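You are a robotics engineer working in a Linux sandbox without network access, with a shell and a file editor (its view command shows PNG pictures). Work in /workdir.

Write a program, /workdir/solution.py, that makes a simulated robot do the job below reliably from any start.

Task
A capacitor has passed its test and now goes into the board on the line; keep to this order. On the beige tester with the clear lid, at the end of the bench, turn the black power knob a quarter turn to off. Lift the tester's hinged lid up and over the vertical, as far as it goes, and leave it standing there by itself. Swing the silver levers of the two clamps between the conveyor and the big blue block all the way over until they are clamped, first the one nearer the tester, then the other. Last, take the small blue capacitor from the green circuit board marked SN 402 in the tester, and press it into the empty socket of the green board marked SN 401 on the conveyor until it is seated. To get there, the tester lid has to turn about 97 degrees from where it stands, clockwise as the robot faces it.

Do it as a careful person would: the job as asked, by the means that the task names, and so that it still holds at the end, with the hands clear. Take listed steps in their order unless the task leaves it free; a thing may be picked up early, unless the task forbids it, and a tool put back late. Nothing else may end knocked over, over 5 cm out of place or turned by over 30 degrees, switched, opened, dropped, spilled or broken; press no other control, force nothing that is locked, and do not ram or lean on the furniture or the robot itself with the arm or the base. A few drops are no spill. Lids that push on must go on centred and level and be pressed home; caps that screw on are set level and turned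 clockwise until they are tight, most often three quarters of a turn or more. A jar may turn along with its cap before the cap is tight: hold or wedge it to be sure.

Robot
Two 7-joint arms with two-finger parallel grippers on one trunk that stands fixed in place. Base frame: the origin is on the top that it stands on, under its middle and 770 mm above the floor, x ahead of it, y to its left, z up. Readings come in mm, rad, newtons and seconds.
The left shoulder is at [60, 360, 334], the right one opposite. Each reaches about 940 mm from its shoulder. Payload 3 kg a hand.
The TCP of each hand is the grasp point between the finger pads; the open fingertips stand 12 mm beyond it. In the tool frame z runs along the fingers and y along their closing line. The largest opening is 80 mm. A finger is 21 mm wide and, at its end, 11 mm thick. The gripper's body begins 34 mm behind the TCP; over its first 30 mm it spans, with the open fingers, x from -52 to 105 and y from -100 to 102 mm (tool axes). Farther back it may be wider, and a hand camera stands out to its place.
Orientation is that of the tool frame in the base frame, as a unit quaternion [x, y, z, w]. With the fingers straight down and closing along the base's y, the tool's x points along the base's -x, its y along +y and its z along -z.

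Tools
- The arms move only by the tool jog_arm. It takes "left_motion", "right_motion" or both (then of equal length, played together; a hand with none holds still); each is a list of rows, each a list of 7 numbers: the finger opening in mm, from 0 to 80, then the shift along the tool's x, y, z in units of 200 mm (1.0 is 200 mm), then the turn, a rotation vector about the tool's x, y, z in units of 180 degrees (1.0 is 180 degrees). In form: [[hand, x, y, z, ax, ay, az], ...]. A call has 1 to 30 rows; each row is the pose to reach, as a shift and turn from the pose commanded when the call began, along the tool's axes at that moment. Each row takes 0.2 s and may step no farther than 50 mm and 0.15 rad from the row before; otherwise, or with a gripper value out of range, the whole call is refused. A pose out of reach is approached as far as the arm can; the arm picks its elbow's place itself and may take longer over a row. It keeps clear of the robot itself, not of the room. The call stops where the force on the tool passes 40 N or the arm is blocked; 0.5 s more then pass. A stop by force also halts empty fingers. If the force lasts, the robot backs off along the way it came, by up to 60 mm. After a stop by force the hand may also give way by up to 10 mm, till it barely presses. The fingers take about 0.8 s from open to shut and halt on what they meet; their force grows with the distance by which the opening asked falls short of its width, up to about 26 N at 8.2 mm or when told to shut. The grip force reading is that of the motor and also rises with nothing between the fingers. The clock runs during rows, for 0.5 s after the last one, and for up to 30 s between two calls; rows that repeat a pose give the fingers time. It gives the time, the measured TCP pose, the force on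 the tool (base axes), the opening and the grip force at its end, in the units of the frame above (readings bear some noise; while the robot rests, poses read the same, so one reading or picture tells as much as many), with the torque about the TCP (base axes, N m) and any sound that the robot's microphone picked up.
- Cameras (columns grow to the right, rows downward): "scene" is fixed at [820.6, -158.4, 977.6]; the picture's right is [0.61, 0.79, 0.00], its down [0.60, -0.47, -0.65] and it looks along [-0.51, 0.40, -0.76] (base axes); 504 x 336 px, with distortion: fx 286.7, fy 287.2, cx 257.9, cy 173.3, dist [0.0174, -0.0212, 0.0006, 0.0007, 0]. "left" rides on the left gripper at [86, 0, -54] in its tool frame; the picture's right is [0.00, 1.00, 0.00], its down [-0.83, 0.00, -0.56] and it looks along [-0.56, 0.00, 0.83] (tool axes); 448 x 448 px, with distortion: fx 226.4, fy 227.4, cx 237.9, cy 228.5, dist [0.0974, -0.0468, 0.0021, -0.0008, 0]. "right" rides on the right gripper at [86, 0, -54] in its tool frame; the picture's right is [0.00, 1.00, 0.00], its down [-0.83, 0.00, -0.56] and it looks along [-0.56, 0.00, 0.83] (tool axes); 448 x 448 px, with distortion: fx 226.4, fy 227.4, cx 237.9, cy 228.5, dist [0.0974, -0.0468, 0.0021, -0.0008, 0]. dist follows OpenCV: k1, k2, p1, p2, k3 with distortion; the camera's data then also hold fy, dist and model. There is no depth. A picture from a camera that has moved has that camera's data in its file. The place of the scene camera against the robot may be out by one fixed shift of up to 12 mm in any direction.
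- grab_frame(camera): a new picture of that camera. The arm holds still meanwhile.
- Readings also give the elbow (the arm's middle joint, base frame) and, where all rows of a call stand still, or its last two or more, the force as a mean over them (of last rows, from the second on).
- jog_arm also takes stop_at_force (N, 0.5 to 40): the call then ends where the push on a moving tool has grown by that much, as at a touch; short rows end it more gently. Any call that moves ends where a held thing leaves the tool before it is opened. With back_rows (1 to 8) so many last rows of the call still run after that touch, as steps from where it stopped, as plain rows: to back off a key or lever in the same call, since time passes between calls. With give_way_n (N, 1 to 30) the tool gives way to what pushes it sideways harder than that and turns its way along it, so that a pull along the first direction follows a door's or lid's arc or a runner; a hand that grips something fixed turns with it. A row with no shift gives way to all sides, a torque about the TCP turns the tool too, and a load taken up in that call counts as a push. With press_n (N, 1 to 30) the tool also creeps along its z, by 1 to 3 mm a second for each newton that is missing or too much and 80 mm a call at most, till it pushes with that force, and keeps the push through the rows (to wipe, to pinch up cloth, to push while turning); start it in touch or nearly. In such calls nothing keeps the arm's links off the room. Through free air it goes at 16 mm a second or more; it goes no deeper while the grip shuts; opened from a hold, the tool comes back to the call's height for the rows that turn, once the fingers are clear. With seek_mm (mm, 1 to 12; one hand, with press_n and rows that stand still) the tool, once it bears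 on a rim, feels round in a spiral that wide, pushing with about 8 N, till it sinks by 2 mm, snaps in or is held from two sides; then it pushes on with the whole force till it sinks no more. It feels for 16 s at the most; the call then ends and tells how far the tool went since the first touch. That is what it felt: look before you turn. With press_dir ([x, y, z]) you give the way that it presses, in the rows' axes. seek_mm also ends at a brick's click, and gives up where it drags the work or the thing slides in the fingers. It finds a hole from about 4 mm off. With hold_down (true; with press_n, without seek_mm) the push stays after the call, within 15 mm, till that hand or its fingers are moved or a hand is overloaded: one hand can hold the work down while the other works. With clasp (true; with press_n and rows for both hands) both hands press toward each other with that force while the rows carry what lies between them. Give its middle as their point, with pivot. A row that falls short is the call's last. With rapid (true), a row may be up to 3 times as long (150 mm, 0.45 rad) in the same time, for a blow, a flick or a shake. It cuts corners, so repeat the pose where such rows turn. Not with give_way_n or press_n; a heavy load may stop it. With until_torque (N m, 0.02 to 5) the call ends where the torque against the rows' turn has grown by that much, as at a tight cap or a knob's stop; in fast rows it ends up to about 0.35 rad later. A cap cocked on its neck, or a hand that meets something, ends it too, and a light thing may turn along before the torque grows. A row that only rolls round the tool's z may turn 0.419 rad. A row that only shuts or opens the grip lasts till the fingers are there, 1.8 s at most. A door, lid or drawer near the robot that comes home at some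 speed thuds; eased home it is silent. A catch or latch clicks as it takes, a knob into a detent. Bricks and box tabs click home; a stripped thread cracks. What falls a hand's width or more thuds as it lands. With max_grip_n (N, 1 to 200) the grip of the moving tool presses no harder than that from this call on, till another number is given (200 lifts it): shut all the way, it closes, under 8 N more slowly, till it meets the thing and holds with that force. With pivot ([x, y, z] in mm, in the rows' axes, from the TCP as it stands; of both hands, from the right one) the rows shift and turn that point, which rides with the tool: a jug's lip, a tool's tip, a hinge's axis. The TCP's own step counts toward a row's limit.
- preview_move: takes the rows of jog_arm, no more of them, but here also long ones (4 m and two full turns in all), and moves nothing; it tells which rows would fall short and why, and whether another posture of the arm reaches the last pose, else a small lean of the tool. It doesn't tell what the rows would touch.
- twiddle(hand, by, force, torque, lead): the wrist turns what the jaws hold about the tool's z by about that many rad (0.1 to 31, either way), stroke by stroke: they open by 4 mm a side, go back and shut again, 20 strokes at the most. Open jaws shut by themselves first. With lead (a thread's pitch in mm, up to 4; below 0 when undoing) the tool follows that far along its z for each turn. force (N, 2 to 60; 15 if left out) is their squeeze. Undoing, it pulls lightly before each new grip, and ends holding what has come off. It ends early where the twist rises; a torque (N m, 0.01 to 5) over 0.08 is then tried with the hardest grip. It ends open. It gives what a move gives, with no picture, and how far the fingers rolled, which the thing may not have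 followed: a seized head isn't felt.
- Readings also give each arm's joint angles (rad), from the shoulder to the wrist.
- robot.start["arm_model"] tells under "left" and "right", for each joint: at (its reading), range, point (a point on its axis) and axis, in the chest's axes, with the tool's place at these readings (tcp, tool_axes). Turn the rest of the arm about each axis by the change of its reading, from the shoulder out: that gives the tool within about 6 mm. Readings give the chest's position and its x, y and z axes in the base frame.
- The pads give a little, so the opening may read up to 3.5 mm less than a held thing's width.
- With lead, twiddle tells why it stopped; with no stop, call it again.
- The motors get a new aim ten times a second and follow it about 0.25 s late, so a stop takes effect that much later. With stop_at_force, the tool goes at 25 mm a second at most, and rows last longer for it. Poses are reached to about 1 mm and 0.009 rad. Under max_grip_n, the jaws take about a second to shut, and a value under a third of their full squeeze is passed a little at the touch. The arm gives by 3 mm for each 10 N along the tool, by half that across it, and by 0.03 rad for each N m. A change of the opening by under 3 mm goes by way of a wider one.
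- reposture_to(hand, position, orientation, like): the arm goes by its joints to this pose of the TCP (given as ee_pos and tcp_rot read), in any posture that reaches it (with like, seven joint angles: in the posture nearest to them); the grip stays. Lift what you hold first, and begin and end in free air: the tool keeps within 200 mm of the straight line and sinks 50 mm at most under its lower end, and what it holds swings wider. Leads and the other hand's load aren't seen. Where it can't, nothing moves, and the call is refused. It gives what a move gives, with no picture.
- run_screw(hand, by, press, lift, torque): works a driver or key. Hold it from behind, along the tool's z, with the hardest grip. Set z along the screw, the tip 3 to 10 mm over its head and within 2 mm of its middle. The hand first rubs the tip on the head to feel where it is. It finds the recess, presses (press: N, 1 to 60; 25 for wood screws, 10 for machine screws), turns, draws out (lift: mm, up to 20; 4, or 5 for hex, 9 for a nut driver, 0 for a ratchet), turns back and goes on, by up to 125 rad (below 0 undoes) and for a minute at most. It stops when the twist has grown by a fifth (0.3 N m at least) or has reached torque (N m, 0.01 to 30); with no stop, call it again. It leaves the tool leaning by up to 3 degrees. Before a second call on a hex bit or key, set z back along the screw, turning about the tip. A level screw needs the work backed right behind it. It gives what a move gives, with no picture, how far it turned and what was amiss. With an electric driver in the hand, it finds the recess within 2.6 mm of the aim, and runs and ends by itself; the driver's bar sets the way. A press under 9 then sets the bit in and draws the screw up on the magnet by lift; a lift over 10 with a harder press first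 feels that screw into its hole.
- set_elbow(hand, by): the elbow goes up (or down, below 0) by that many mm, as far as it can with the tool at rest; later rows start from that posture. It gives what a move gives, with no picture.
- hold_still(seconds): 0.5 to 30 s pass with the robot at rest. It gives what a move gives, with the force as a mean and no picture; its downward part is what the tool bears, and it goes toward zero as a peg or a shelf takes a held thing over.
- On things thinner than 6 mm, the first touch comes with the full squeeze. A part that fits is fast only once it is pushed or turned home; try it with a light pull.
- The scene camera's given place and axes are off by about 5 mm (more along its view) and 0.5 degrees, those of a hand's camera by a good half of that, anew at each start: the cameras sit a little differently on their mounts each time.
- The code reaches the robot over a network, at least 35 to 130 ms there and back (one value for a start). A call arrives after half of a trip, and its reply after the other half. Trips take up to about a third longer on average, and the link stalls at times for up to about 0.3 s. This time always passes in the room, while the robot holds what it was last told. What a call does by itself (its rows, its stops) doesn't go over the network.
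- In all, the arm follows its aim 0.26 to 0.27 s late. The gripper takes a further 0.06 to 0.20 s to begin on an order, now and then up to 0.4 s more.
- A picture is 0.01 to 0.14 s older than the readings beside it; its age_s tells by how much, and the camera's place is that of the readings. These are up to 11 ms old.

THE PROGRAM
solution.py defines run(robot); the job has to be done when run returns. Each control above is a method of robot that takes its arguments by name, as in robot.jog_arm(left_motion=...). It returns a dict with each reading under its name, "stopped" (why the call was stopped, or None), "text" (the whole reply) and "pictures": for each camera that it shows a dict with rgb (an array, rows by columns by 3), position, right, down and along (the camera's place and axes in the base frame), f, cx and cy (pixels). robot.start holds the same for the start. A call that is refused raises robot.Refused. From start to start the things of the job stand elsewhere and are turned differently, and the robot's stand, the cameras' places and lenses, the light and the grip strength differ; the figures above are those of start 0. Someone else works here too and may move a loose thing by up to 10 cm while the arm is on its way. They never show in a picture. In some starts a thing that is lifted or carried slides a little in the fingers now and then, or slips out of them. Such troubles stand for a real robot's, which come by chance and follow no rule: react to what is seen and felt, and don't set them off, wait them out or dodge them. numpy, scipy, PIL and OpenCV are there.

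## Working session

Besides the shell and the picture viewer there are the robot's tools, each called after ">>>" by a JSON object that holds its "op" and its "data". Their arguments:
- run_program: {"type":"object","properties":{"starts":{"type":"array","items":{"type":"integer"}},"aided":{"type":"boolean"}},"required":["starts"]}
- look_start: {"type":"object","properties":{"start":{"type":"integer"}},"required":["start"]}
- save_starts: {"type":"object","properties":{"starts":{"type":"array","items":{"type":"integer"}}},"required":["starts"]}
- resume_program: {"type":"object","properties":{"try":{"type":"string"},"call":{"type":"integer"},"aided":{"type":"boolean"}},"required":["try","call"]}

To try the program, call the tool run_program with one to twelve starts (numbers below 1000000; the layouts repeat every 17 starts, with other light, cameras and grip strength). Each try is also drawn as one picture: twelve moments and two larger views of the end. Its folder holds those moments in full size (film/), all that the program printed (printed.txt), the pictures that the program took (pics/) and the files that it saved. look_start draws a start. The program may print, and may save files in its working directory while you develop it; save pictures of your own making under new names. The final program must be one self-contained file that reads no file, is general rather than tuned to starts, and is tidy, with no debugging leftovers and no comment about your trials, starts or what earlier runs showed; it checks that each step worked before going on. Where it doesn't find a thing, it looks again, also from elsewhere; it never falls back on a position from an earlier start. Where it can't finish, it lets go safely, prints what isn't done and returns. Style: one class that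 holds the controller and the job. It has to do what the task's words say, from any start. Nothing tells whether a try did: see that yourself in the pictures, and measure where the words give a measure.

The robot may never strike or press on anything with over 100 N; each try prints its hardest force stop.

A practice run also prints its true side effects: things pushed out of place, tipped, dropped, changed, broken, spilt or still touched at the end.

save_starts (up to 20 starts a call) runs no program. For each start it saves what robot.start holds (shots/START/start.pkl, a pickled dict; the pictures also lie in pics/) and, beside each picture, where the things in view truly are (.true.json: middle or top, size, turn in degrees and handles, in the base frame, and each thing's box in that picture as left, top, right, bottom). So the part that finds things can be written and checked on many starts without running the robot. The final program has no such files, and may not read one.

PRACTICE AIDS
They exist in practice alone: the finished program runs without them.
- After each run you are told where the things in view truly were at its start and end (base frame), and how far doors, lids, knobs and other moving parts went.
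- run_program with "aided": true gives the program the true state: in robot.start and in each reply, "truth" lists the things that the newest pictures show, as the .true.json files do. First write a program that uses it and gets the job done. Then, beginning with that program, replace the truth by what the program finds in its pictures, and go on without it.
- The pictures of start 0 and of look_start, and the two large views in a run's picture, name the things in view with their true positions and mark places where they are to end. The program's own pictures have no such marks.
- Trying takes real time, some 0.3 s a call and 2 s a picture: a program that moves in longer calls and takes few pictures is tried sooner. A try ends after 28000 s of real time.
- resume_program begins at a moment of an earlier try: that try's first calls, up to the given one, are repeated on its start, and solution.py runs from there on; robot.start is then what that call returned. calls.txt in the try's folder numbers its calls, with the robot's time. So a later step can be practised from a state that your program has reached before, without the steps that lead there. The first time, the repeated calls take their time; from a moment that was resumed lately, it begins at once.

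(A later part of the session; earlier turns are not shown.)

View /workdir/v/m_left0.png

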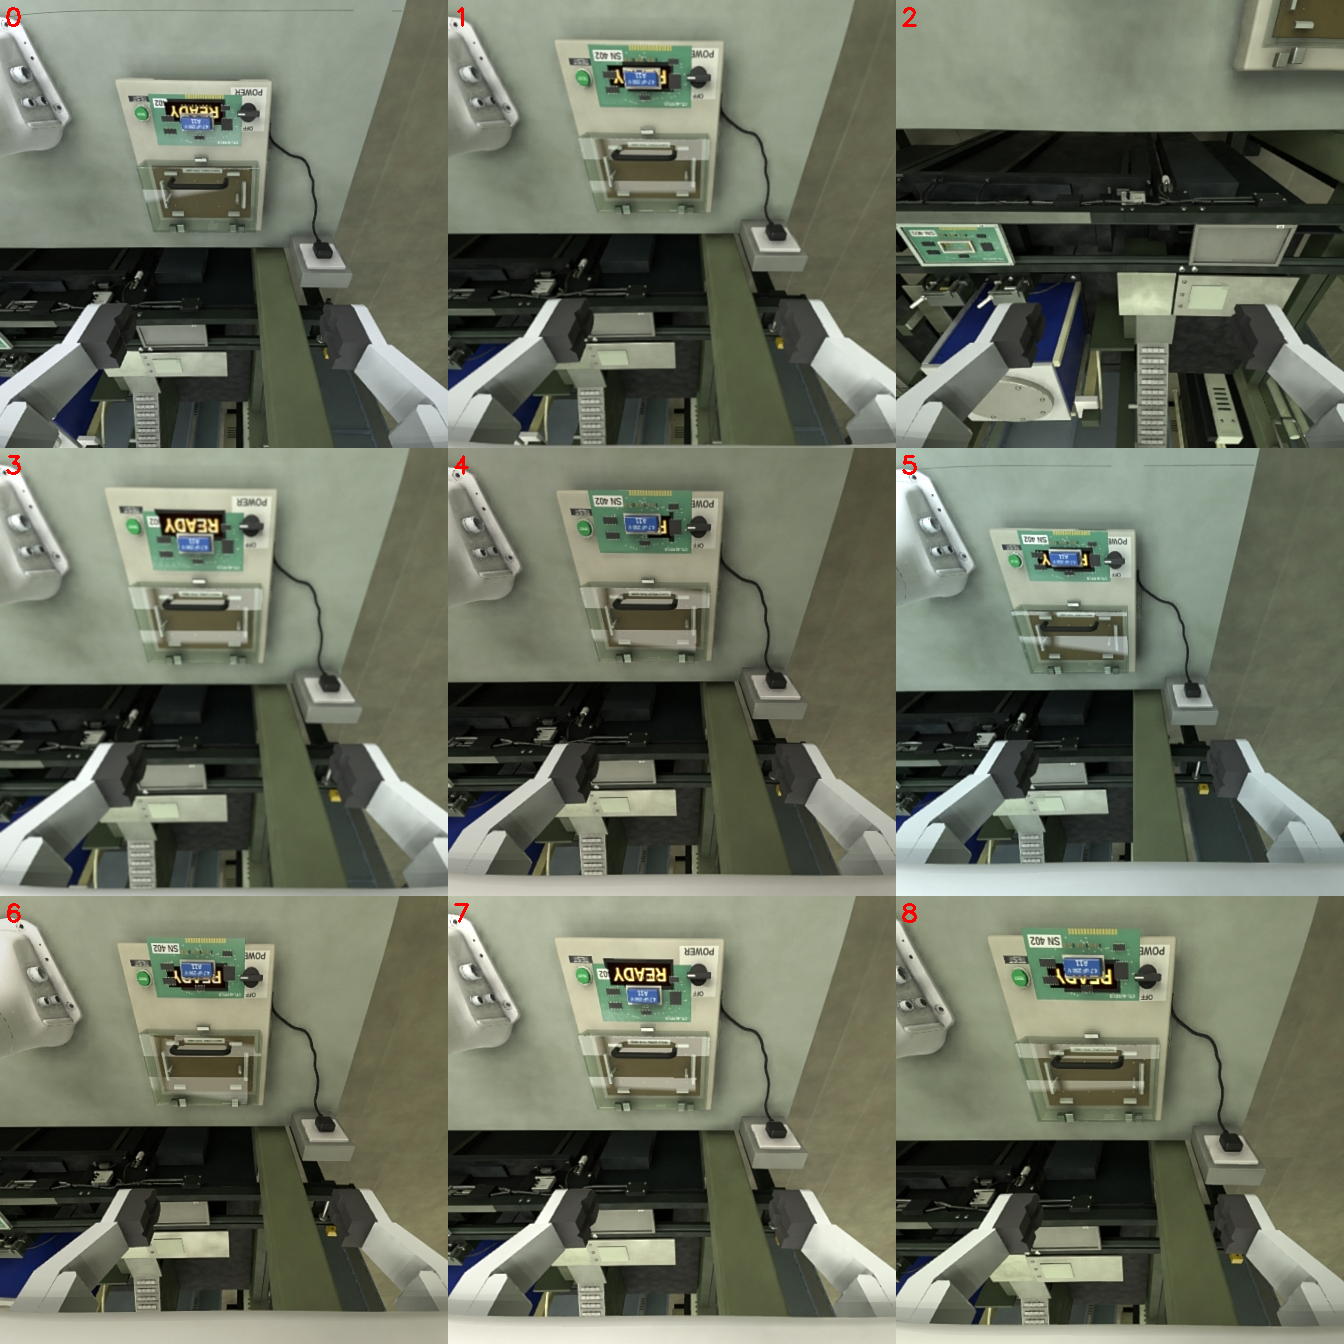

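View /workdir/v/m_right0.png

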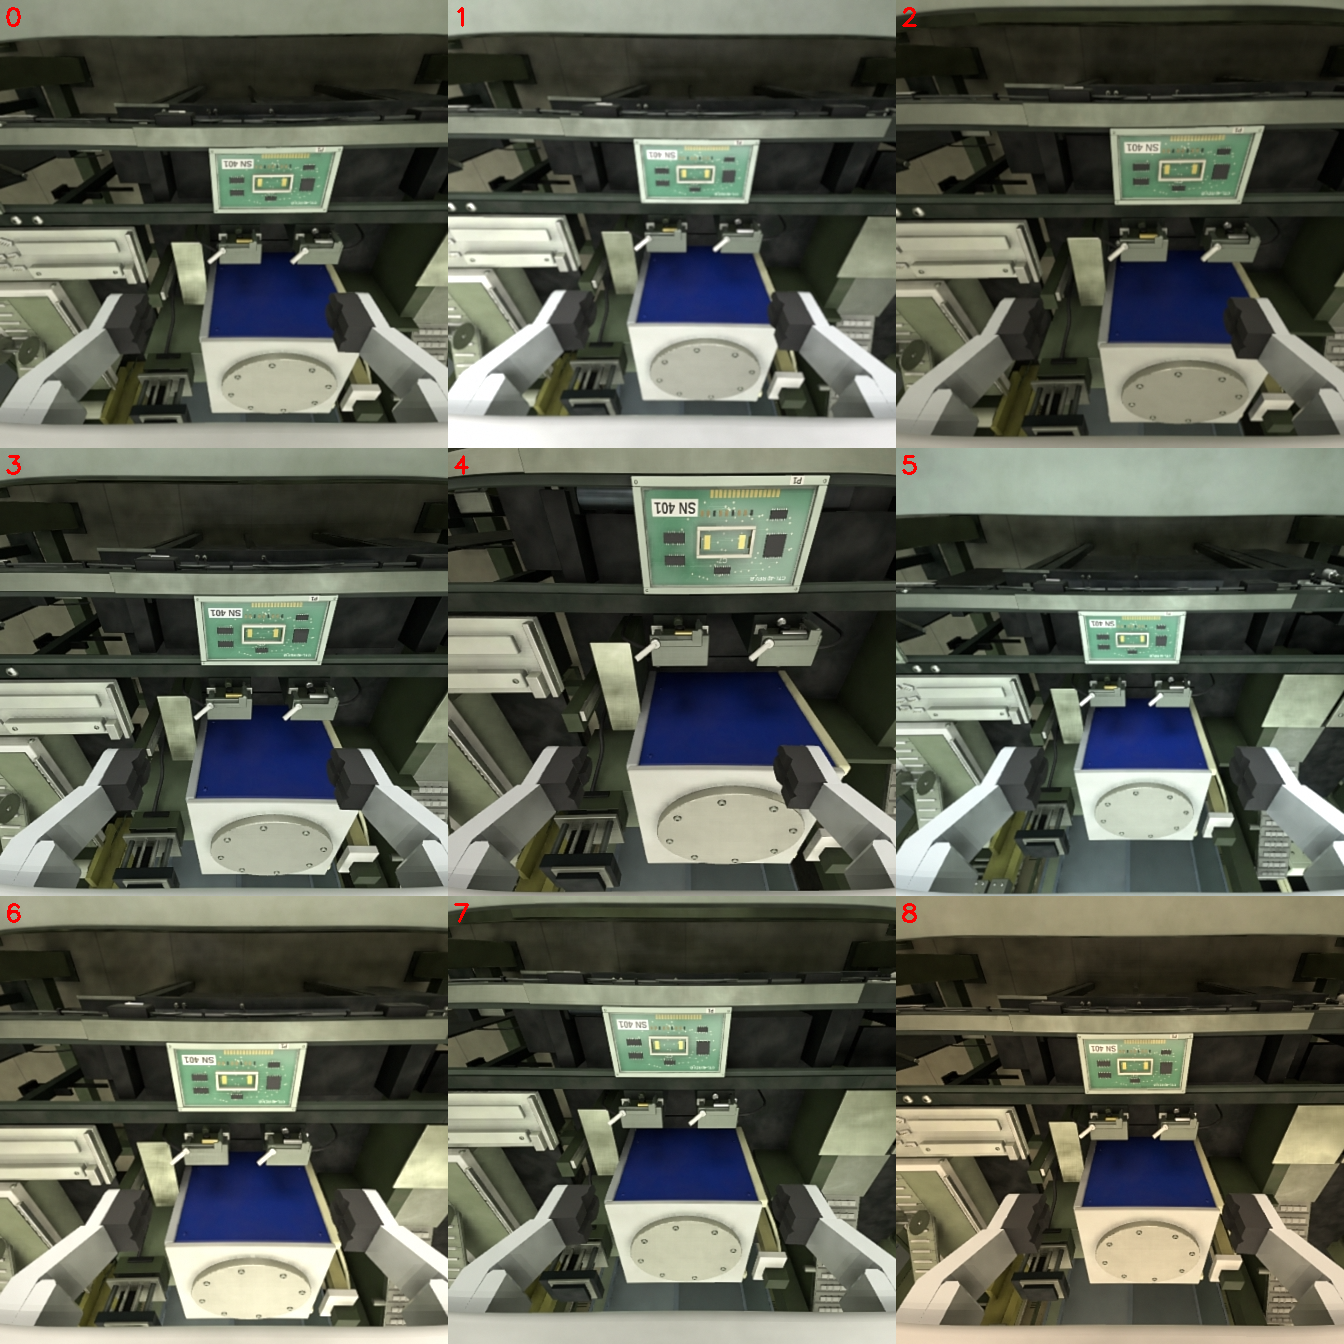

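View /workdir/v/m_scene0.png

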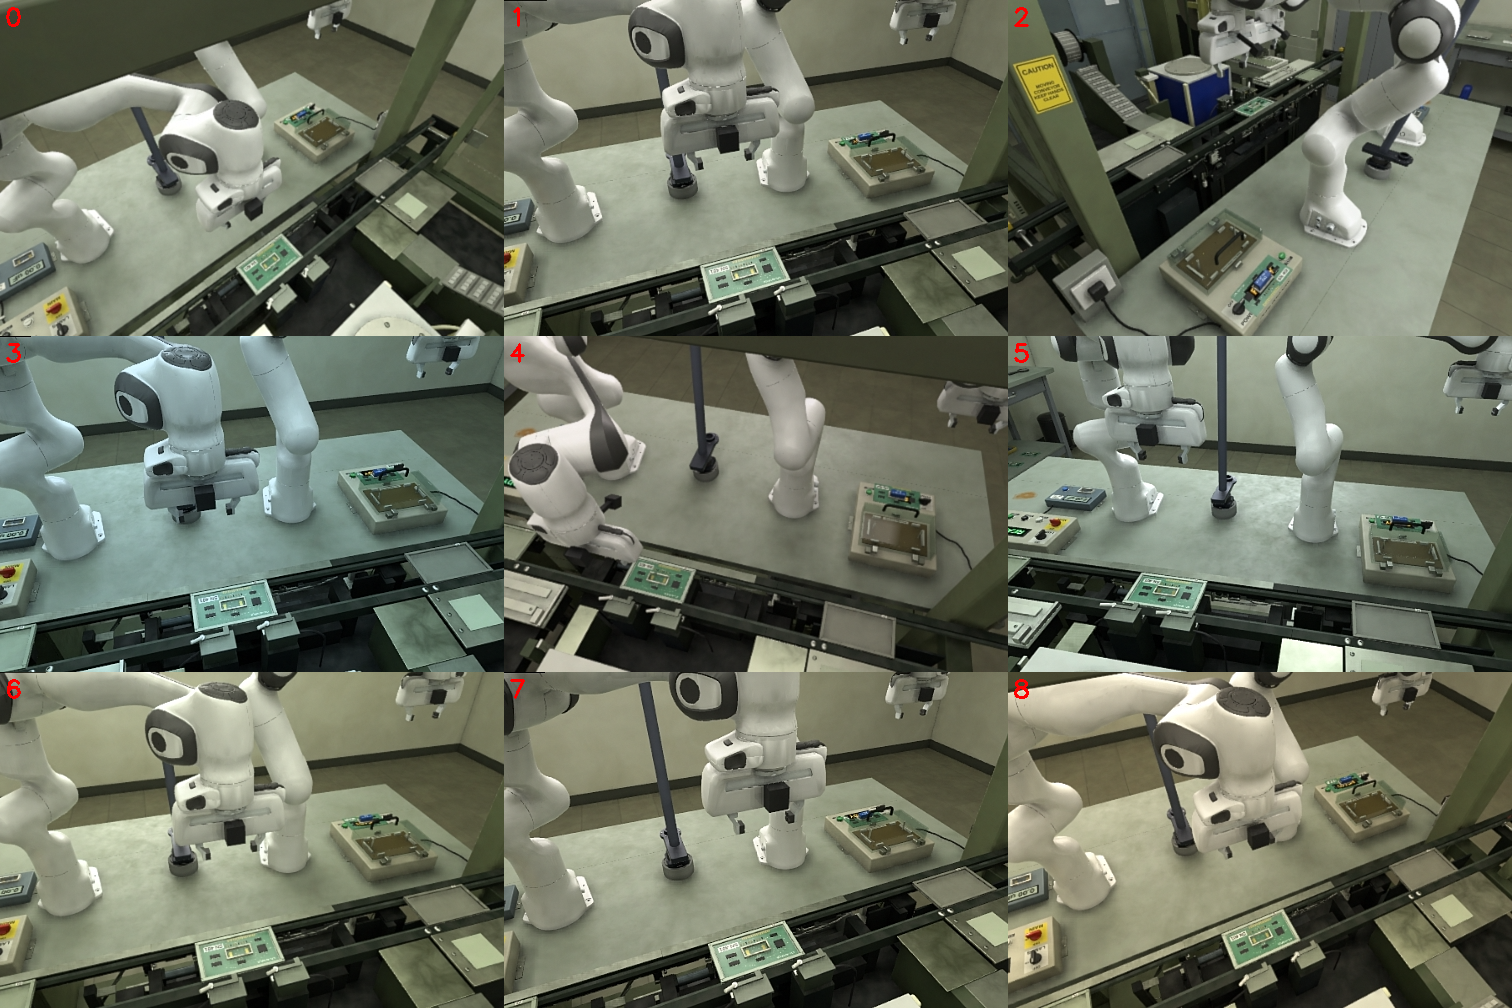

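```bash
cd /workdir; cat > crop.py <<'E'
import cv2,sys
f,x0,y0,x1,y1,k,o=sys.argv[1],*map(int,sys.argv[2:7]),sys.argv[7]
im=cv2.imread(f)[y0:y1,x0:x1]
cv2.imwrite(o,cv2.resize(im,None,fx=k,fy=k,interpolation=cv2.INTER_CUBIC))
E
python3 crop.py shots/8/pics/000_left.png 80 20 300 240 5 v/a.png; python3 crop.py shots/4/pics/000_right.png 150 20 400 240 5 v/b.png; python3 crop.py shots/2/pics/000_scene.png 130 190 320 336 6 v/c.png
```

```text
(no output)
```

View /workdir/v/a.png

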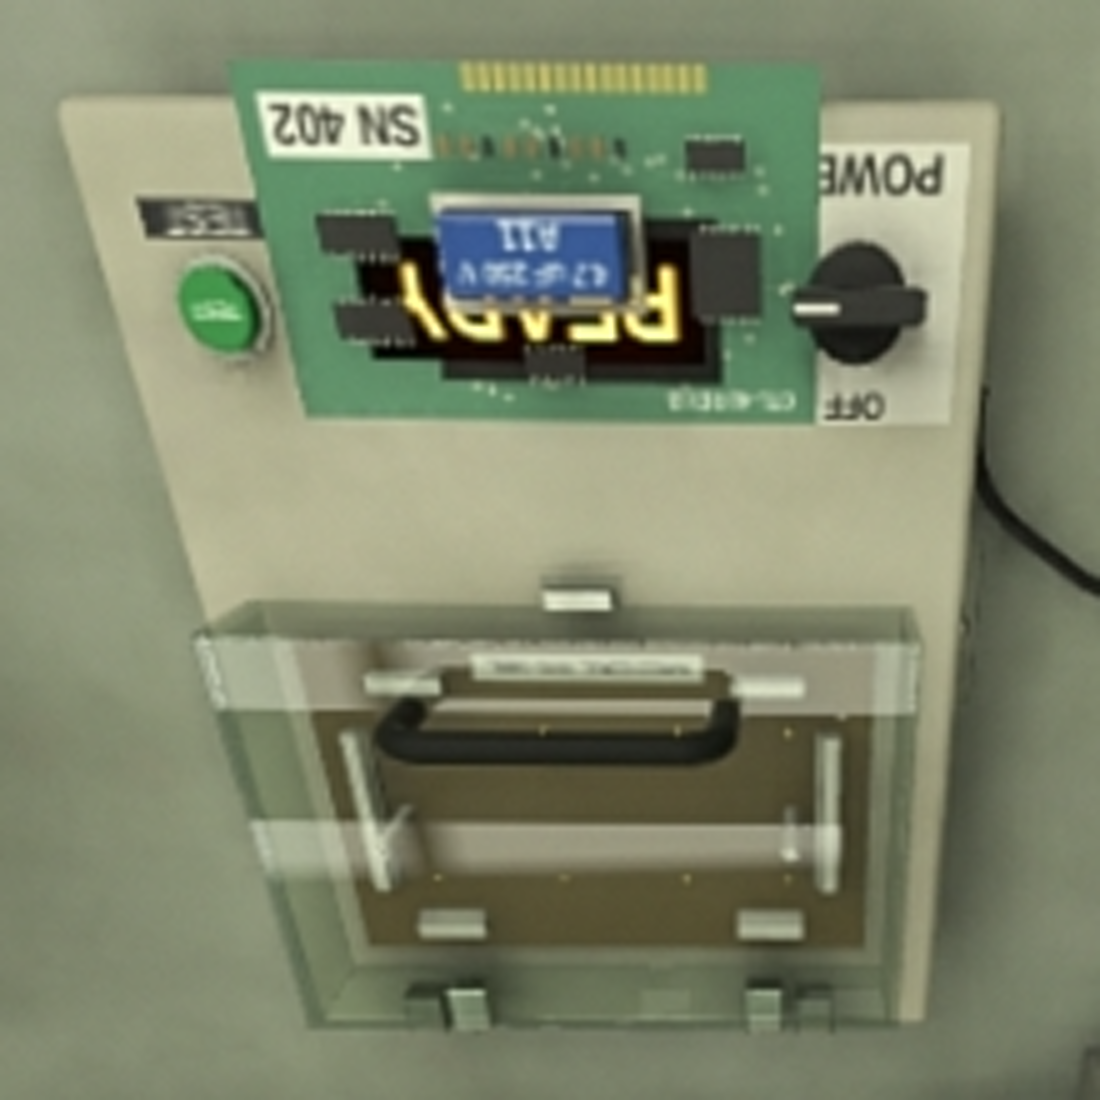

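View /workdir/v/b.png

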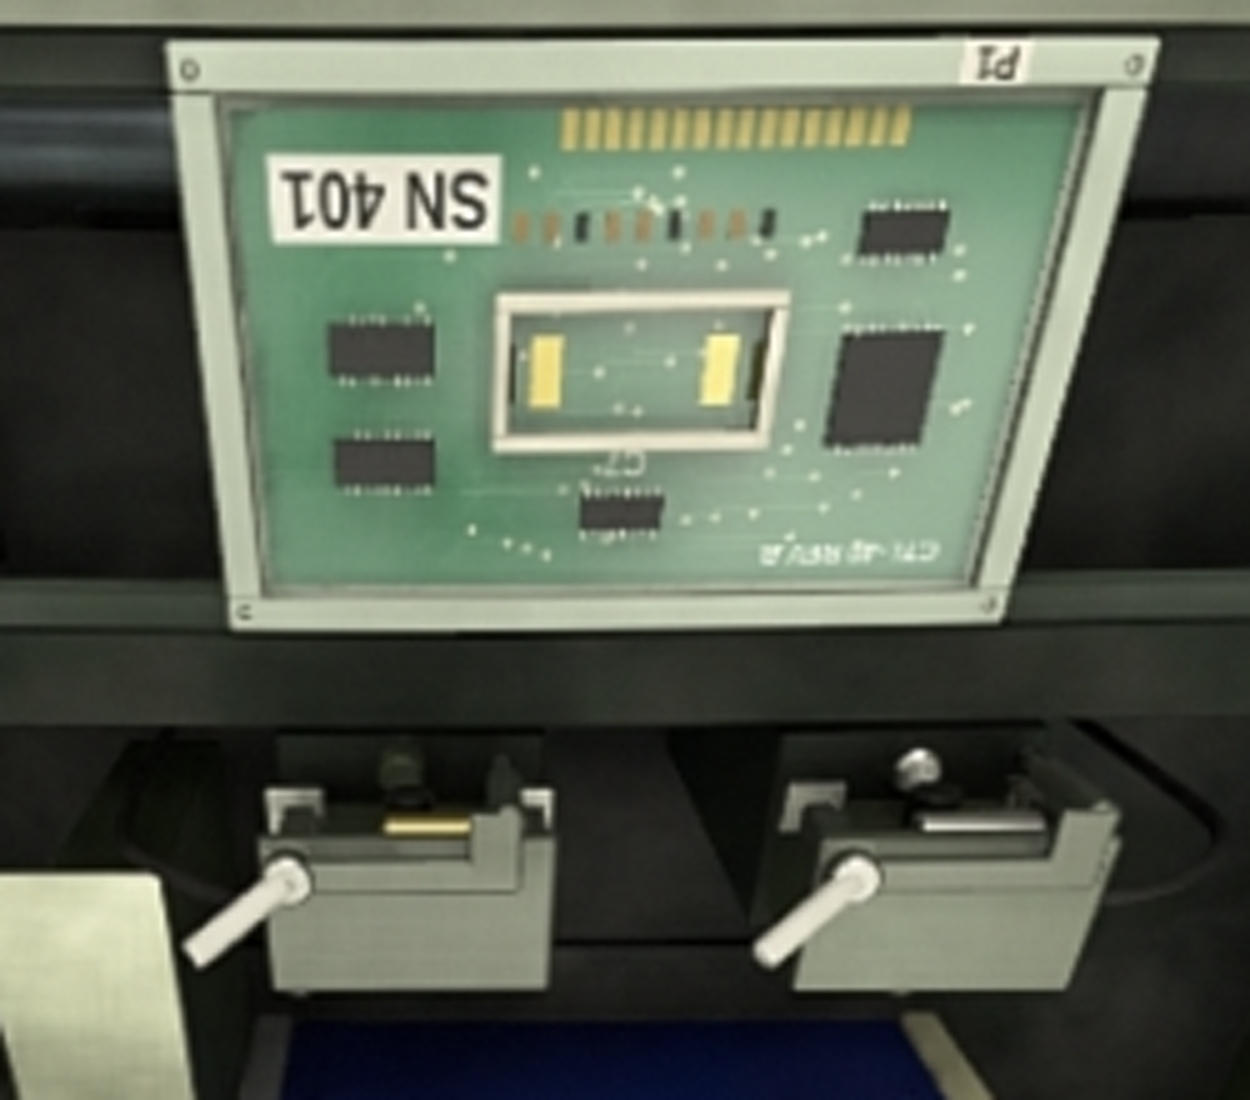

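View /workdir/v/c.png

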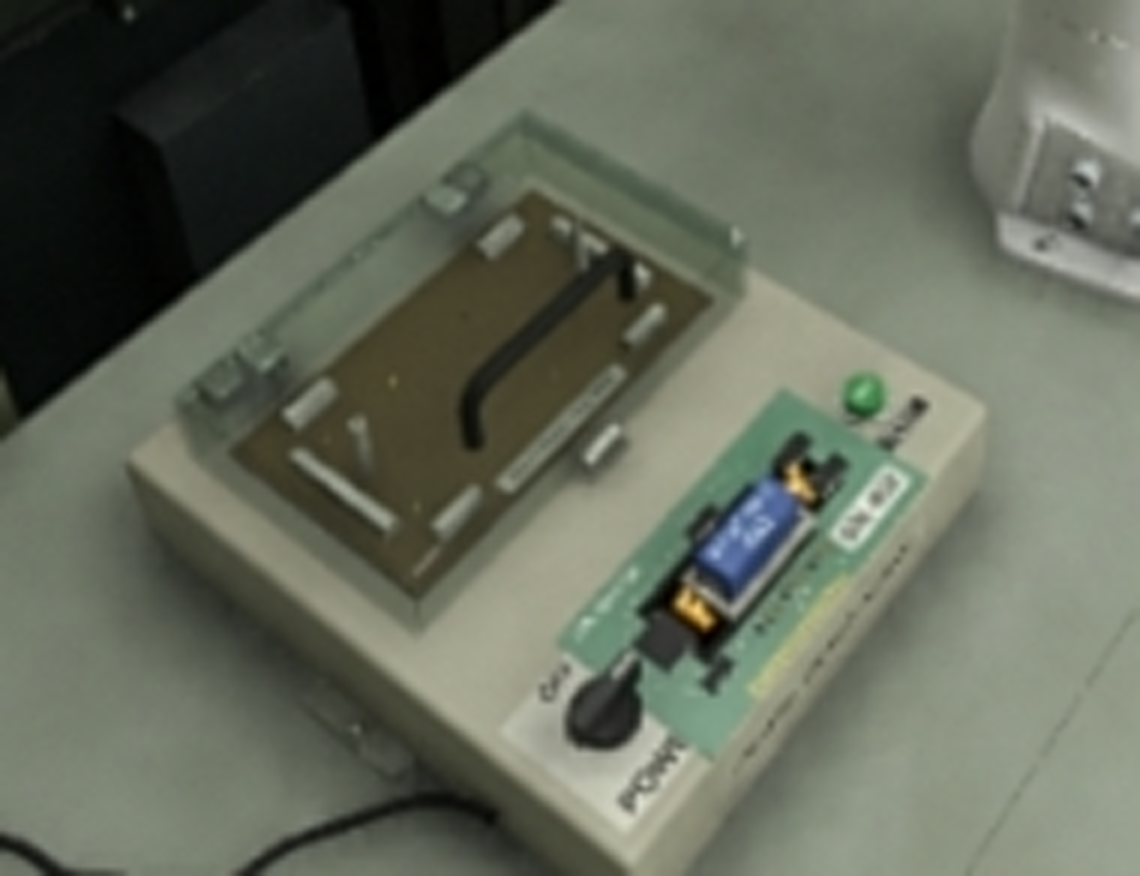

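View /workdir/v/m_scene1.png

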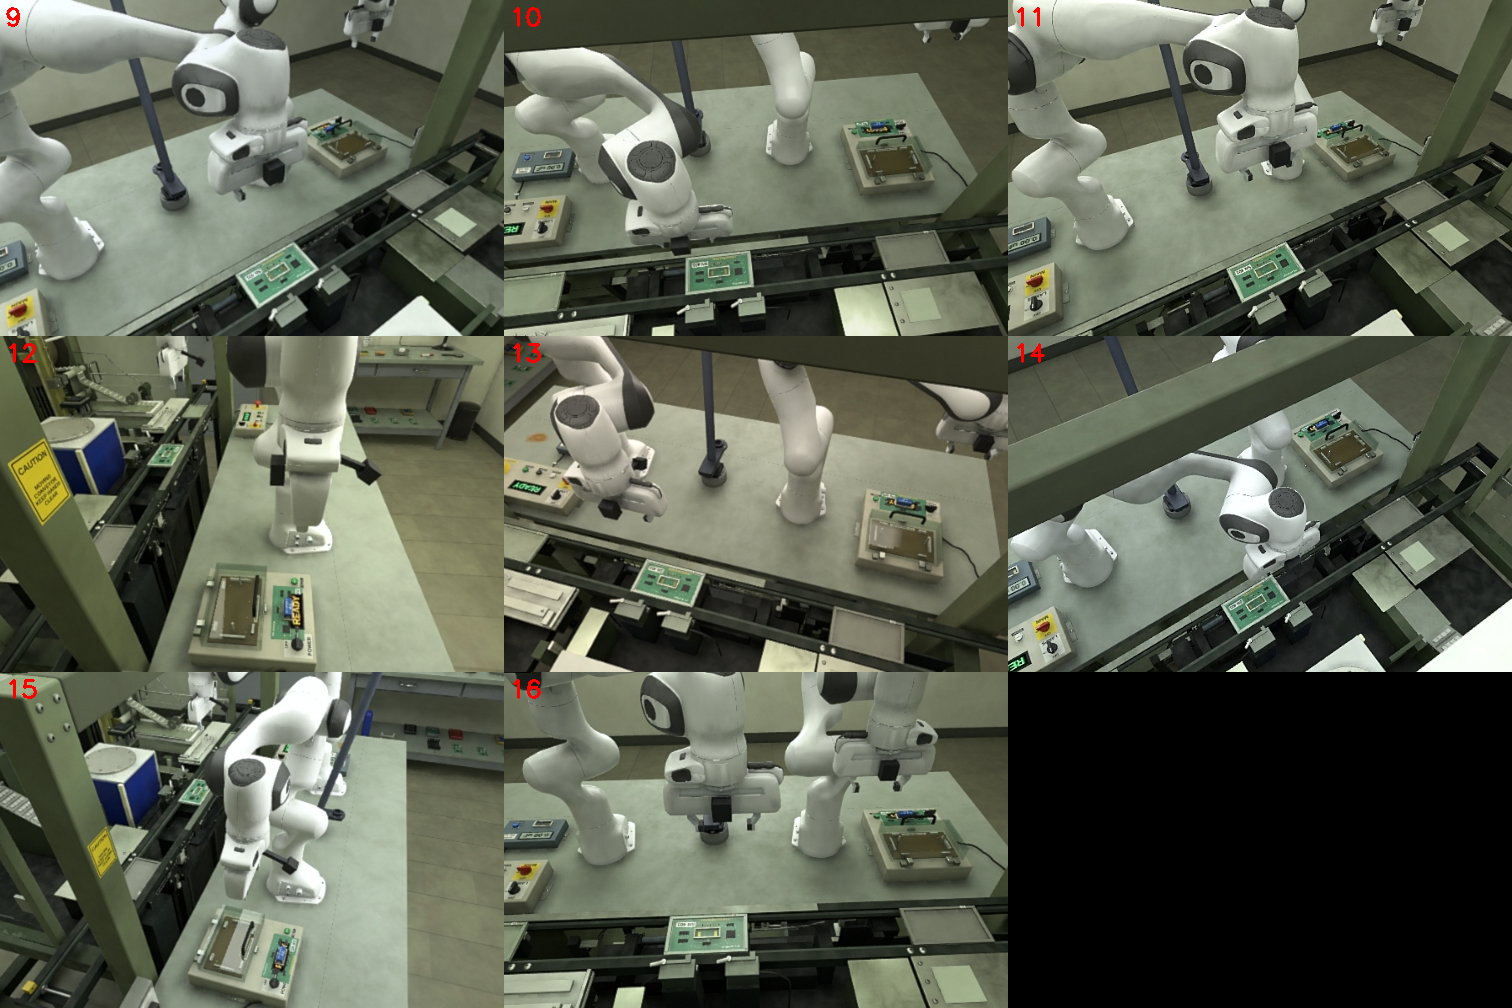

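```bash
cd /workdir; mkdir -p dev; cat > dev/base.py <<'E'
import numpy as np, cv2, pickle
from scipy.spatial.transform import Rotation as Rot
np.set_printoptions(precision=2, suppress=True, linewidth=160)
DOWN = Rot.from_quat([0, 1, 0, 0])
def ori(yaw=0., pitch=0., roll=0.):
    # pitch about the tool's y, roll about the tool's x (deg)
    return Rot.from_euler('z', yaw, degrees=True) * DOWN * Rot.from_euler('y', pitch, degrees=True) * Rot.from_euler('x', roll, degrees=True)
class B:
    def __init__(s, robot):
        s.r = robot; s.last = dict(robot.start); s.n = 0; s.shots = []
        s.gap = {h: (80. if s.last[h + '_finger_gap'] > 78 else s.last[h + '_finger_gap']) for h in ('left', 'right')}
    def pos(s, h): return np.array(s.last[h + '_ee_pos'], float)
    def rot(s, h): return Rot.from_quat(s.last[h + '_tcp_rot'])
    def F(s, h): return np.array(s.last[h + '_force'], float)
    def take(s, rep):
        s.last.update(rep); return rep
    def rows(s, h, poses, gap):
        p0, R0 = s.pos(h), s.rot(h)
        return [[float(gap), *map(float, R0.inv().apply(p - p0) / 200), *map(float, (R0.inv() * R).as_rotvec() / np.pi)] for p, R in poses]
    def line(s, h, p, R, step, turn=0.12):
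        p0, R0 = s.pos(h), s.rot(h)
        rv = (R0.inv() * R).as_rotvec()
        n = int(max(1, np.ceil(np.linalg.norm(p - p0) / step), np.ceil(np.linalg.norm(rv) / turn)))
        return [(p0 + (p - p0) * k / n, R0 * Rot.from_rotvec(rv * k / n)) for k in range(1, n + 1)]
    def go(s, h, p=None, R=None, gap=None, step=35., hold=1, quiet=False, **kw):
        p = s.pos(h) if p is None else np.array(p, float); R = s.rot(h) if R is None else R
        if gap is not None: s.gap[h] = gap
        while True:
            L = s.line(h, p, R, step); more = len(L) > 30 - hold
            L = L[:26] if more else L + [L[-1]] * hold
            rep = s.take(s.r.jog_arm(**{h + '_motion': s.rows(h, L, s.gap[h])}, **kw))
            if rep['stopped'] or not more: break
        if not quiet: s.say(h, rep, p)
        return rep
    def path(s, h, L, gap=None, **kw):
        if gap is not None: s.gap[h] = gap
        rep = s.take(s.r.jog_arm(**{h + '_motion': s.rows(h, L, s.gap[h])}, **kw))
        s.say(h, rep, L[-1][0]); return rep
    def say(s, h, rep, p=None):
        print(f"t={rep['t']:.1f}", h, 'pos', s.pos(h), 'err', None if p is None else s.pos(h) - p, 'F', s.F(h), 'T', s.last[h + '_torque'], 'gap', s.last[h + '_finger_gap'], s.last[h + '_grip_force'], 'q', np.array(s.last[h + '_joint angles']), 'stop', rep['stopped'], {k: v for k, v in rep.items() if not k.startswith(('left', 'right', 'chest')) and k not in ('t', 'text', 'stopped', 'pictures', 'truth')})
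    def snap(s, cam, tag=''):
        rep = s.take(s.r.grab_frame(camera=cam)); pic = rep['pictures'][cam]
        d = dict(pic); d['cam'] = cam; d['tag'] = tag; d['truth'] = rep.get('truth')
        for h in ('left', 'right'): d[h + '_p'] = s.pos(h); d[h + '_q'] = s.rot(h).as_quat(); d[h + '_gap'] = s.last[h + '_finger_gap']
        pickle.dump(d, open(f'shot{s.n:02d}.pkl', 'wb')); print('shot', s.n, cam, tag); s.n += 1
        return d
    def truth(s, name):
        for t in s.last['truth']['things'] if isinstance(s.last['truth'], dict) else s.last['truth']:
            if t['name'] == name: return t
E
cat > dev/e1.py <<'E'
def run(robot):
    b = B(robot)
    print(robot.start.get('truth'))
    rep = b.go('left', [100, 720, 330], ori(0)); print(rep['text']); print(rep.keys(), rep['pictures'].keys())
    rep = robot.grab_frame(camera='left'); print(rep['text']); print(rep.keys())
    b.snap('left')
    b.go('left', [130, 720, 230], ori(0)); b.snap('left')
    b.go('left', [60, 720, 200], ori(0)); b.snap('left')
    b.go('left', [60, 720, 230], ori(90)); b.snap('left')
    b.go('left', [180, 650, 260], ori(90)); b.snap('left')
    b.go('left', [200, 560, 300], ori(60,-30)); b.snap('left')
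    b.go('left', [200, 650, 300], ori(0)); b.snap('left')
    b.go('left', [150, 720, 260], ori(-90)); b.snap('left')
    b.go('left', [60, 720, 200], ori(-90)); b.snap('left')
    b.go('right', [580, 70, 330], ori(0)); b.snap('right')
    b.go('right', [580, 70, 270], ori(0)); b.snap('right')
    b.go('right', [580, 70, 400], ori(0)); 
    b.go('right', [600, -50, 400], ori(80)); b.snap('right')
    b.go('right', [560, -100, 330], ori(80,-25)); b.snap('right')
    b.snap('scene')
E
cat dev/base.py dev/e1.py > solution.py
```

```text
(no output)
```

>>> {"op": "run_program", "data": {"starts": [0], "aided": true}}

```text
start 0: the program ran to its end; ended at 30 s after 29 calls; force stops 0; side effects: none; picture: runs/002_start0/film.png
truly, at the start (base frame, mm): tester power switch middle [45.0, 800.0, 70.0], turned to 90.0 degrees (shut 0.0, open 90.0); tester lid middle [200.0, 710.0, 94.0], turned to -0.0 degrees (shut 0.0, open 100.0); left swing clamp middle [664.0, 151.0, 199.0], turned to 0.0 degrees (shut 0.0, open 58.0); right swing clamp middle [664.0, 23.0, 198.0], turned to 0.0 degrees (shut 0.0, open 58.0); blue capacitor middle [60.0, 710.0, 73.0], turned -90.0 degrees; board SN 401 socket top [574.0, 74.0, 157.0], turned -90.0 degrees; circuit board middle [574.0, 74.0, 159.0], turned -90.0 degrees; board carrier middle [574.0, 74.0, 156.0], turned -90.0 degrees; circuit board middle [60.0, 710.0, 64.0], turned -90.0 degrees; test button middle [48.0, 615.0, 65.0], slid to -0.0 (shut 0.0, open 3.0)
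truly, at the end (base frame, mm): tester power switch middle [45.0, 800.0, 70.0], turned to 90.0 degrees (shut 0.0, open 90.0); tester lid middle [200.0, 710.0, 94.0], turned to -0.0 degrees (shut 0.0, open 100.0); left swing clamp middle [664.0, 151.0, 199.0], turned to 0.0 degrees (shut 0.0, open 58.0); right swing clamp middle [664.0, 23.0, 198.0], turned to 0.0 degrees (shut 0.0, open 58.0); blue capacitor middle [60.0, 710.0, 73.0], turned -90.0 degrees; board SN 401 socket top [574.0, 74.0, 157.0], turned -90.0 degrees; circuit board middle [60.0, 710.0, 64.0], turned -90.0 degrees; test button middle [48.0, 615.0, 65.0], slid to -0.0 (shut 0.0, open 3.0); right clamp piston middle [655.0, 49.0, 170.0], slid to -0.0 (shut 0.0, open 4.0); circuit board middle [574.0, 74.0, 159.0], turned -90.0 degrees; board carrier middle [574.0, 74.0, 156.0], turned -90.0 degrees; board tester cord middle [207.0, 936.0, 10.0]; board tester plug middle [338.0, 980.0, 95.0], turned -90.0 degrees
truly, parts that move: tester power switch turns from 0 (shut) to 90 (open) degrees: 90 at the start, 90 to 90 on the way, 90 at the end; tester lid turns from 0 (shut) to 100 (open) degrees: -0 at the start, -0 to -0 on the way, -0 at the end; left swing clamp turns from 0 (shut) to 58 (open) degrees: 0 at the start, 0 to 0 on the way, 0 at the end; right swing clamp turns from 0 (shut) to 58 (open) degrees: 0 at the start, 0 to 0 on the way, 0 at the end; test button slides from 0 (shut) to 3 (open) mm: -0 at the start, -0 to -0 on the way, -0 at the end; left socket contact slides from 0 (shut) to 2 (open) mm: -0 at the start, -0 to -0 on the way, -0 at the end; right clamp piston slides from 0 (shut) to 4 (open) mm: -0 at the start, -0 to -0 on the way, -0 at the end; left clamp piston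 slides from 0 (shut) to 4 (open) mm: -0 at the start, -0 to -0 on the way, -0 at the end
truth', 'pictures']) dict_keys([])
taken
dict_keys(['stopped', 'text', 'taken', 'truth', 'pictures'])
shot 0 left 
t=3.5 left pos [131.6 722.3 229.7] err [ 1.6  2.3 -0.3] F [-0.6 -0.8  0.2] T [-0.01, 0.0, -0.01] gap 79.9 0.0 q [-1.31 -0.39 -0.07  2.77 -0.04  0.76 -1.35] stop None {}
shot 1 left 
t=4.9 left pos [ 59.5 721.3 199.5] err [-0.5  1.3 -0.5] F [-0.3  0.5 -0.1] T [0.0, 0.03, -0.01] gap 79.9 0.2 q [-1.43 -0.34 -0.16  2.82 -0.09  0.66 -1.51] stop None {}
shot 2 left 
t=8.5 left pos [ 60.2 719.  229.9] err [ 0.2 -1.  -0.1] F [ 0.1 -0.3  0. ] T [0.0, -0.01, 0.01] gap 79.9 0.1 q [-1.67 -0.43  0.11  2.8   0.07  0.77 -0.05] stop None {}
shot 3 left 
t=10.3 left pos [180.8 649.7 259.4] err [ 0.8 -0.3 -0.6] F [-0.3  0.6 -0.1] T [0.0, 0.01, 0.01] gap 79.9 0.0 q [-1.45 -0.69  0.3   2.88  0.23  0.94  0.21] stop None {}
shot 4 left 
t=12.1 left pos [192.6 600.1 284.9] err [ -7.4  40.1 -15.1] F [ 0.4 -0.6  0.7] T [-0.01, -0.02, 0.02] gap 79.9 0.1 q [-2.   -1.72  0.94  3.03  1.15  1.56 -0.61] stop None {}
shot 5 left 
t=15.2 left pos [198.9 649.7 300. ] err [-1.1 -0.3  0. ] F [ 0.6 -0.3 -0.6] T [0.0, 0.0, -0.02] gap 79.9 0.0 q [-2.07 -1.05  0.85  2.74  0.74  1.33 -1.76] stop None {}
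shot 6 left 
t=18.8 left pos [149.6 719.8 259.7] err [-0.4 -0.2 -0.3] F [-0.9 -0.5 -0.8] T [-0.02, -0.01, -0.02] gap 79.9 0.1 q [-1.99 -0.56  0.68  2.71  0.43  0.94 -3.23] stop None {}
shot 7 left 
t=20.4 left pos [ 61.  719.1 200.2] err [ 1.  -0.9  0.2] F [-0.5 -0.9  0.2] T [0.02, -0.01, 0.0] gap 79.9 0.0 q [-2.12 -0.41  0.61  2.82  0.37  0.69 -3.4 ] stop None {}
shot 8 left 
t=22.0 right pos [580.6  69.8 328.7] err [ 0.6 -0.2 -1.3] F [-0.1 -0.2  0.2] T [-0.02, 0.01, 0.02] gap 79.7 0.0 q [ 0.62  0.4   0.09  1.53 -0.04  1.22  0.71] stop None {}
shot 9 right 
t=23.2 right pos [580.4  69.9 269.8] err [ 0.4 -0.1 -0.2] F [ 0.7 -0.1  0.3] T [-0.02, 0.0, 0.04] gap 79.7 0.1 q [ 0.62  0.44  0.09  1.62 -0.04  1.08  0.72] stop None {}
shot 10 right 
t=24.9 right pos [578.1  70.6 400.6] err [-1.9  0.6  0.6] F [1.1 0.  0.6] T [-0.02, 0.0, 0.04] gap 79.7 0.0 q [ 0.62  0.38  0.1   1.38 -0.04  1.39  0.71] stop None {}
t=28.0 right pos [601.6 -50.5 401.5] err [ 1.6 -0.5  1.5] F [-0.5 -0.4  0.3] T [-0.01, 0.0, -0.02] gap 79.7 0.1 q [ 0.36  0.2   0.18  1.63 -0.03  1.31 -0.85] stop None {}
shot 11 right 
t=29.6 right pos [ 559.2 -100.7  330.7] err [-0.8 -0.7  0.7] F [ 0.  -0.4 -1. ] T [0.0, 0.0, -0.01] gap 79.7 0.0 q [ 0.26 -0.05  0.14  2.21  0.52  0.81 -1.33] stop None {}
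shot 12 right 
shot 13 scene
```

```bash
cd /workdir; ls runs/002_start0 runs/002_start0/pics | head -80; head -c 3500 runs/002_start0/printed.txt | tail -c 2200; cat > sheet.py <<'E'
import pickle,cv2,numpy as np,sys,glob
d=sys.argv[1]; ids=[int(a) for a in sys.argv[3:]]; k=float(sys.argv[2])
ims=[]
for i in ids:
    f=glob.glob(f'{d}/**/shot{i:02d}.pkl',recursive=True)[0]
    p=pickle.load(open(f,'rb')); im=np.zeros((448,504 if p['cam']=='scene' else 448,3),np.uint8); a=p['rgb'][:,:,::-1]; im[:a.shape[0],:a.shape[1]]=a
    im=cv2.resize(im,(int(448*k),int(448*k)),interpolation=cv2.INTER_CUBIC); cv2.putText(im,str(i),(5,25),0,0.8,(0,0,255),2); ims.append(im)
c=3 if k<1.3 else 2
c=min(c,len(ims))
while len(ims)%c: ims.append(ims[0]*0)
cv2.imwrite('v/s.png',np.vstack([np.hstack(ims[i:i+c]) for i in range(0,len(ims),c)]))
E
python3 sheet.py runs/002_start0 1 0 1 2 3 4 5 6 7 8
```

```text
runs/002_start0:
calls.txt
film
film.png
pics
printed.txt
shot00.pkl
shot01.pkl
shot02.pkl
shot03.pkl
shot04.pkl
shot05.pkl
shot06.pkl
shot07.pkl
shot08.pkl
shot09.pkl
shot10.pkl
shot11.pkl
shot12.pkl
shot13.pkl
solution.py

runs/002_start0/pics:
000_left.json
000_left.png
000_right.json
000_right.png
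000_scene.json
000_scene.png
002_left.json
002_left.png
003_left.json
003_left.png
005_left.json
005_left.png
007_left.json
007_left.png
010_left.json
010_left.png
012_left.json
012_left.png
014_left.json
014_left.png
017_left.json
017_left.png
019_left.json
019_left.png
022_left.json
022_left.png
024_right.json
024_right.png
026_right.json
026_right.png
030_right.json
030_right.png
032_right.json
032_right.png
033_scene.json
033_scene.png
, 9.0], 'yaw': -90.0, 'tilt': 0, 'foot_top_z': [151.0, 160.0]}, {'name': 'circuit board', 'centre': [60.0, 710.0, 64.0], 'size': [158.0, 82.0, 8.0], 'yaw': -90.0, 'tilt': 0, 'foot_top_z': [59.0, 68.0]}, {'name': 'test button', 'centre': [48.0, 615.0, 65.0], 'handles': [[48.0, 615.0, 69.0]], 'moves': 'slides', 'axis': [0.0, 0.0, -1.0], 'now': -0.0, 'shut_open': [0.0, 3.0]}]
t=1.8 left pos [ 98.7 717.2 330.2] err [-1.3 -2.8  0.2] F [ 0.6 -0.9  0.2] T [0.0, 0.03, -0.02] gap 79.9 0.0 q [-1.38 -0.59 -0.08  2.64 -0.05  1.09 -1.42] stop None {}
t: 1.8
left_ee_pos: [98.7, 717.2, 330.2]
left_tcp_rot: [0.0, 1.0, 0.0, 0.0]
left_force: [0.6, -0.9, 0.2]
left_torque: [0.0, 0.03, -0.02]
left_finger_gap: 79.9
left_grip_force: 0.0
left_joint angles: [-1.375, -0.59, -0.082, 2.642, -0.052, 1.089, -1.419]
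left_elbow: [31.5, 257.5, 642.8]
right_ee_pos: [525.5, 24.0, 417.7]
right_tcp_rot: [0.0, 1.0, 0.0, 0.0]
right_force: [-0.6, -0.6, 0.8]
right_torque: [0.02, 0.01, -0.02]
right_finger_gap: 79.7
right_grip_force: 0.1
right_joint angles: [0.609, 0.131, 0.086, 1.682, -0.012, 1.33, 0.698]
right_elbow: [156.9, -283.3, 638.0]
left joints allow a turn about the tool's z of: [3.142, -4.363]
chest position: [0.1, 0.1, 334.0]
chest axes: [[1.0, 0.0, 0.0], [0.0, 1.0, 0.0], [0.0, 0.0, 1.0]]
dict_keys(['stopped', 'text', 't', 'left_ee_pos', 'left_tcp_rot', 'left_force', 'left_torque', 'left_finger_gap', 'left_grip_force', 'left_joint angles', 'left_elbow', 'right_ee_pos', 'right_tcp_rot', 'right_force', 'right_torque', 'right_finger_gap', 'right_grip_force', 'right_joint angles', 'right_elbow', "left joints allow a turn about the tool's z of", 'chest position', 'chest axes', 'truth', 'pictures']) dict_keys([])
taken
dict_keys(['stopped', 'text', 'taken', 'truth', 'pictures'])
shot 0 left 
t=3.5 left pos [131.6 722.3 229.7] err [ 1.6  2.3 -0.3] F [-0.6 -0.8  0.2] T [-0.01, 0.0, -0.01] gap 79.9 0.0 q [-1.31 -0.39 -0.07  2.77 -0.04  0.76 -1.35] stop None {}
shot 1 left 
t=4.9 left pos [ 59.5 721.3 199.5] err [-0.5  1.3 -0.5] F [-0.3  0.5 -0.1] T [0.0, 0.03, -0.01] gap 79.9 0.2 q [-1.43 -0.34 -0.16  2.82 -0.09  0.66 -1.51] stop None {}
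shot 2 left 
t=8.5 left pos [ 60.2 719.  229.9] err [ 0.2 -1.  -
```

View /workdir/v/s.png

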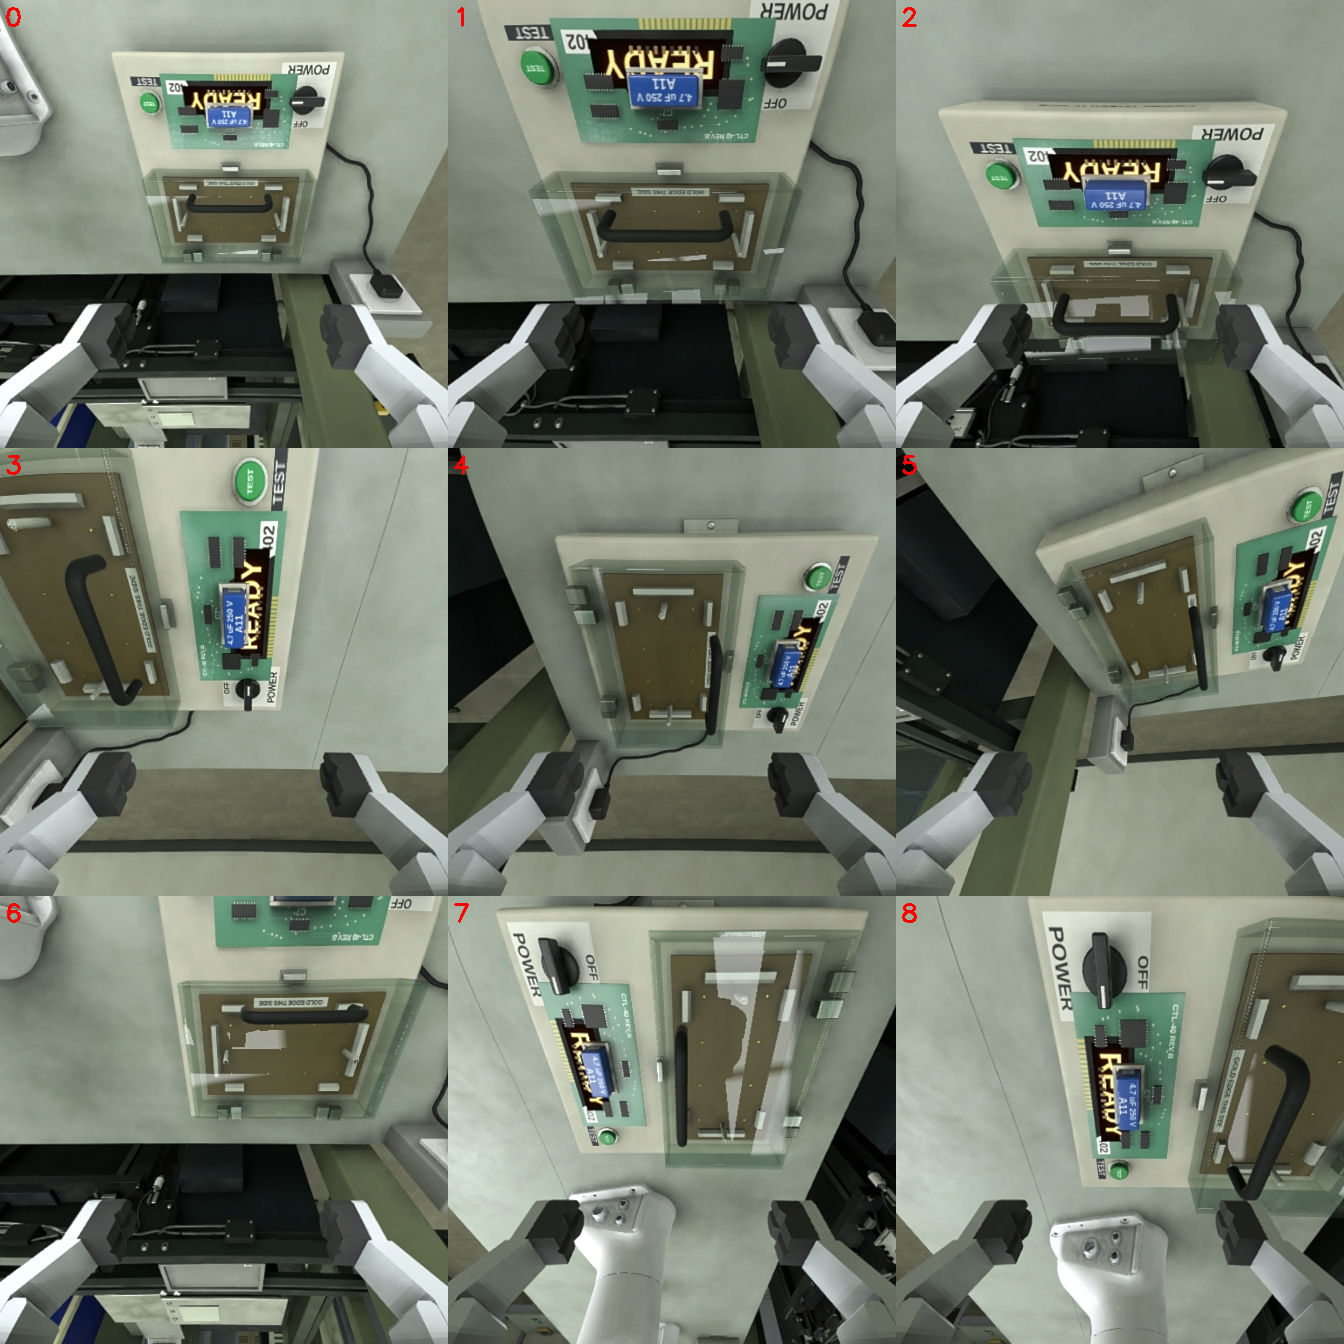

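```bash
cd /workdir; python3 sheet.py runs/002_start0 1.6 9 10 11 12; cat runs/002_start0/calls.txt | head
```

```text
1 1.8 s jog_arm
2 1.8 s grab_frame
3 1.9 s grab_frame
4 3.5 s jog_arm
5 3.5 s grab_frame
6 4.9 s jog_arm
7 4.9 s grab_frame
8 8.5 s jog_arm
9 8.5 s grab_frame
10 10.3 s jog_arm
```

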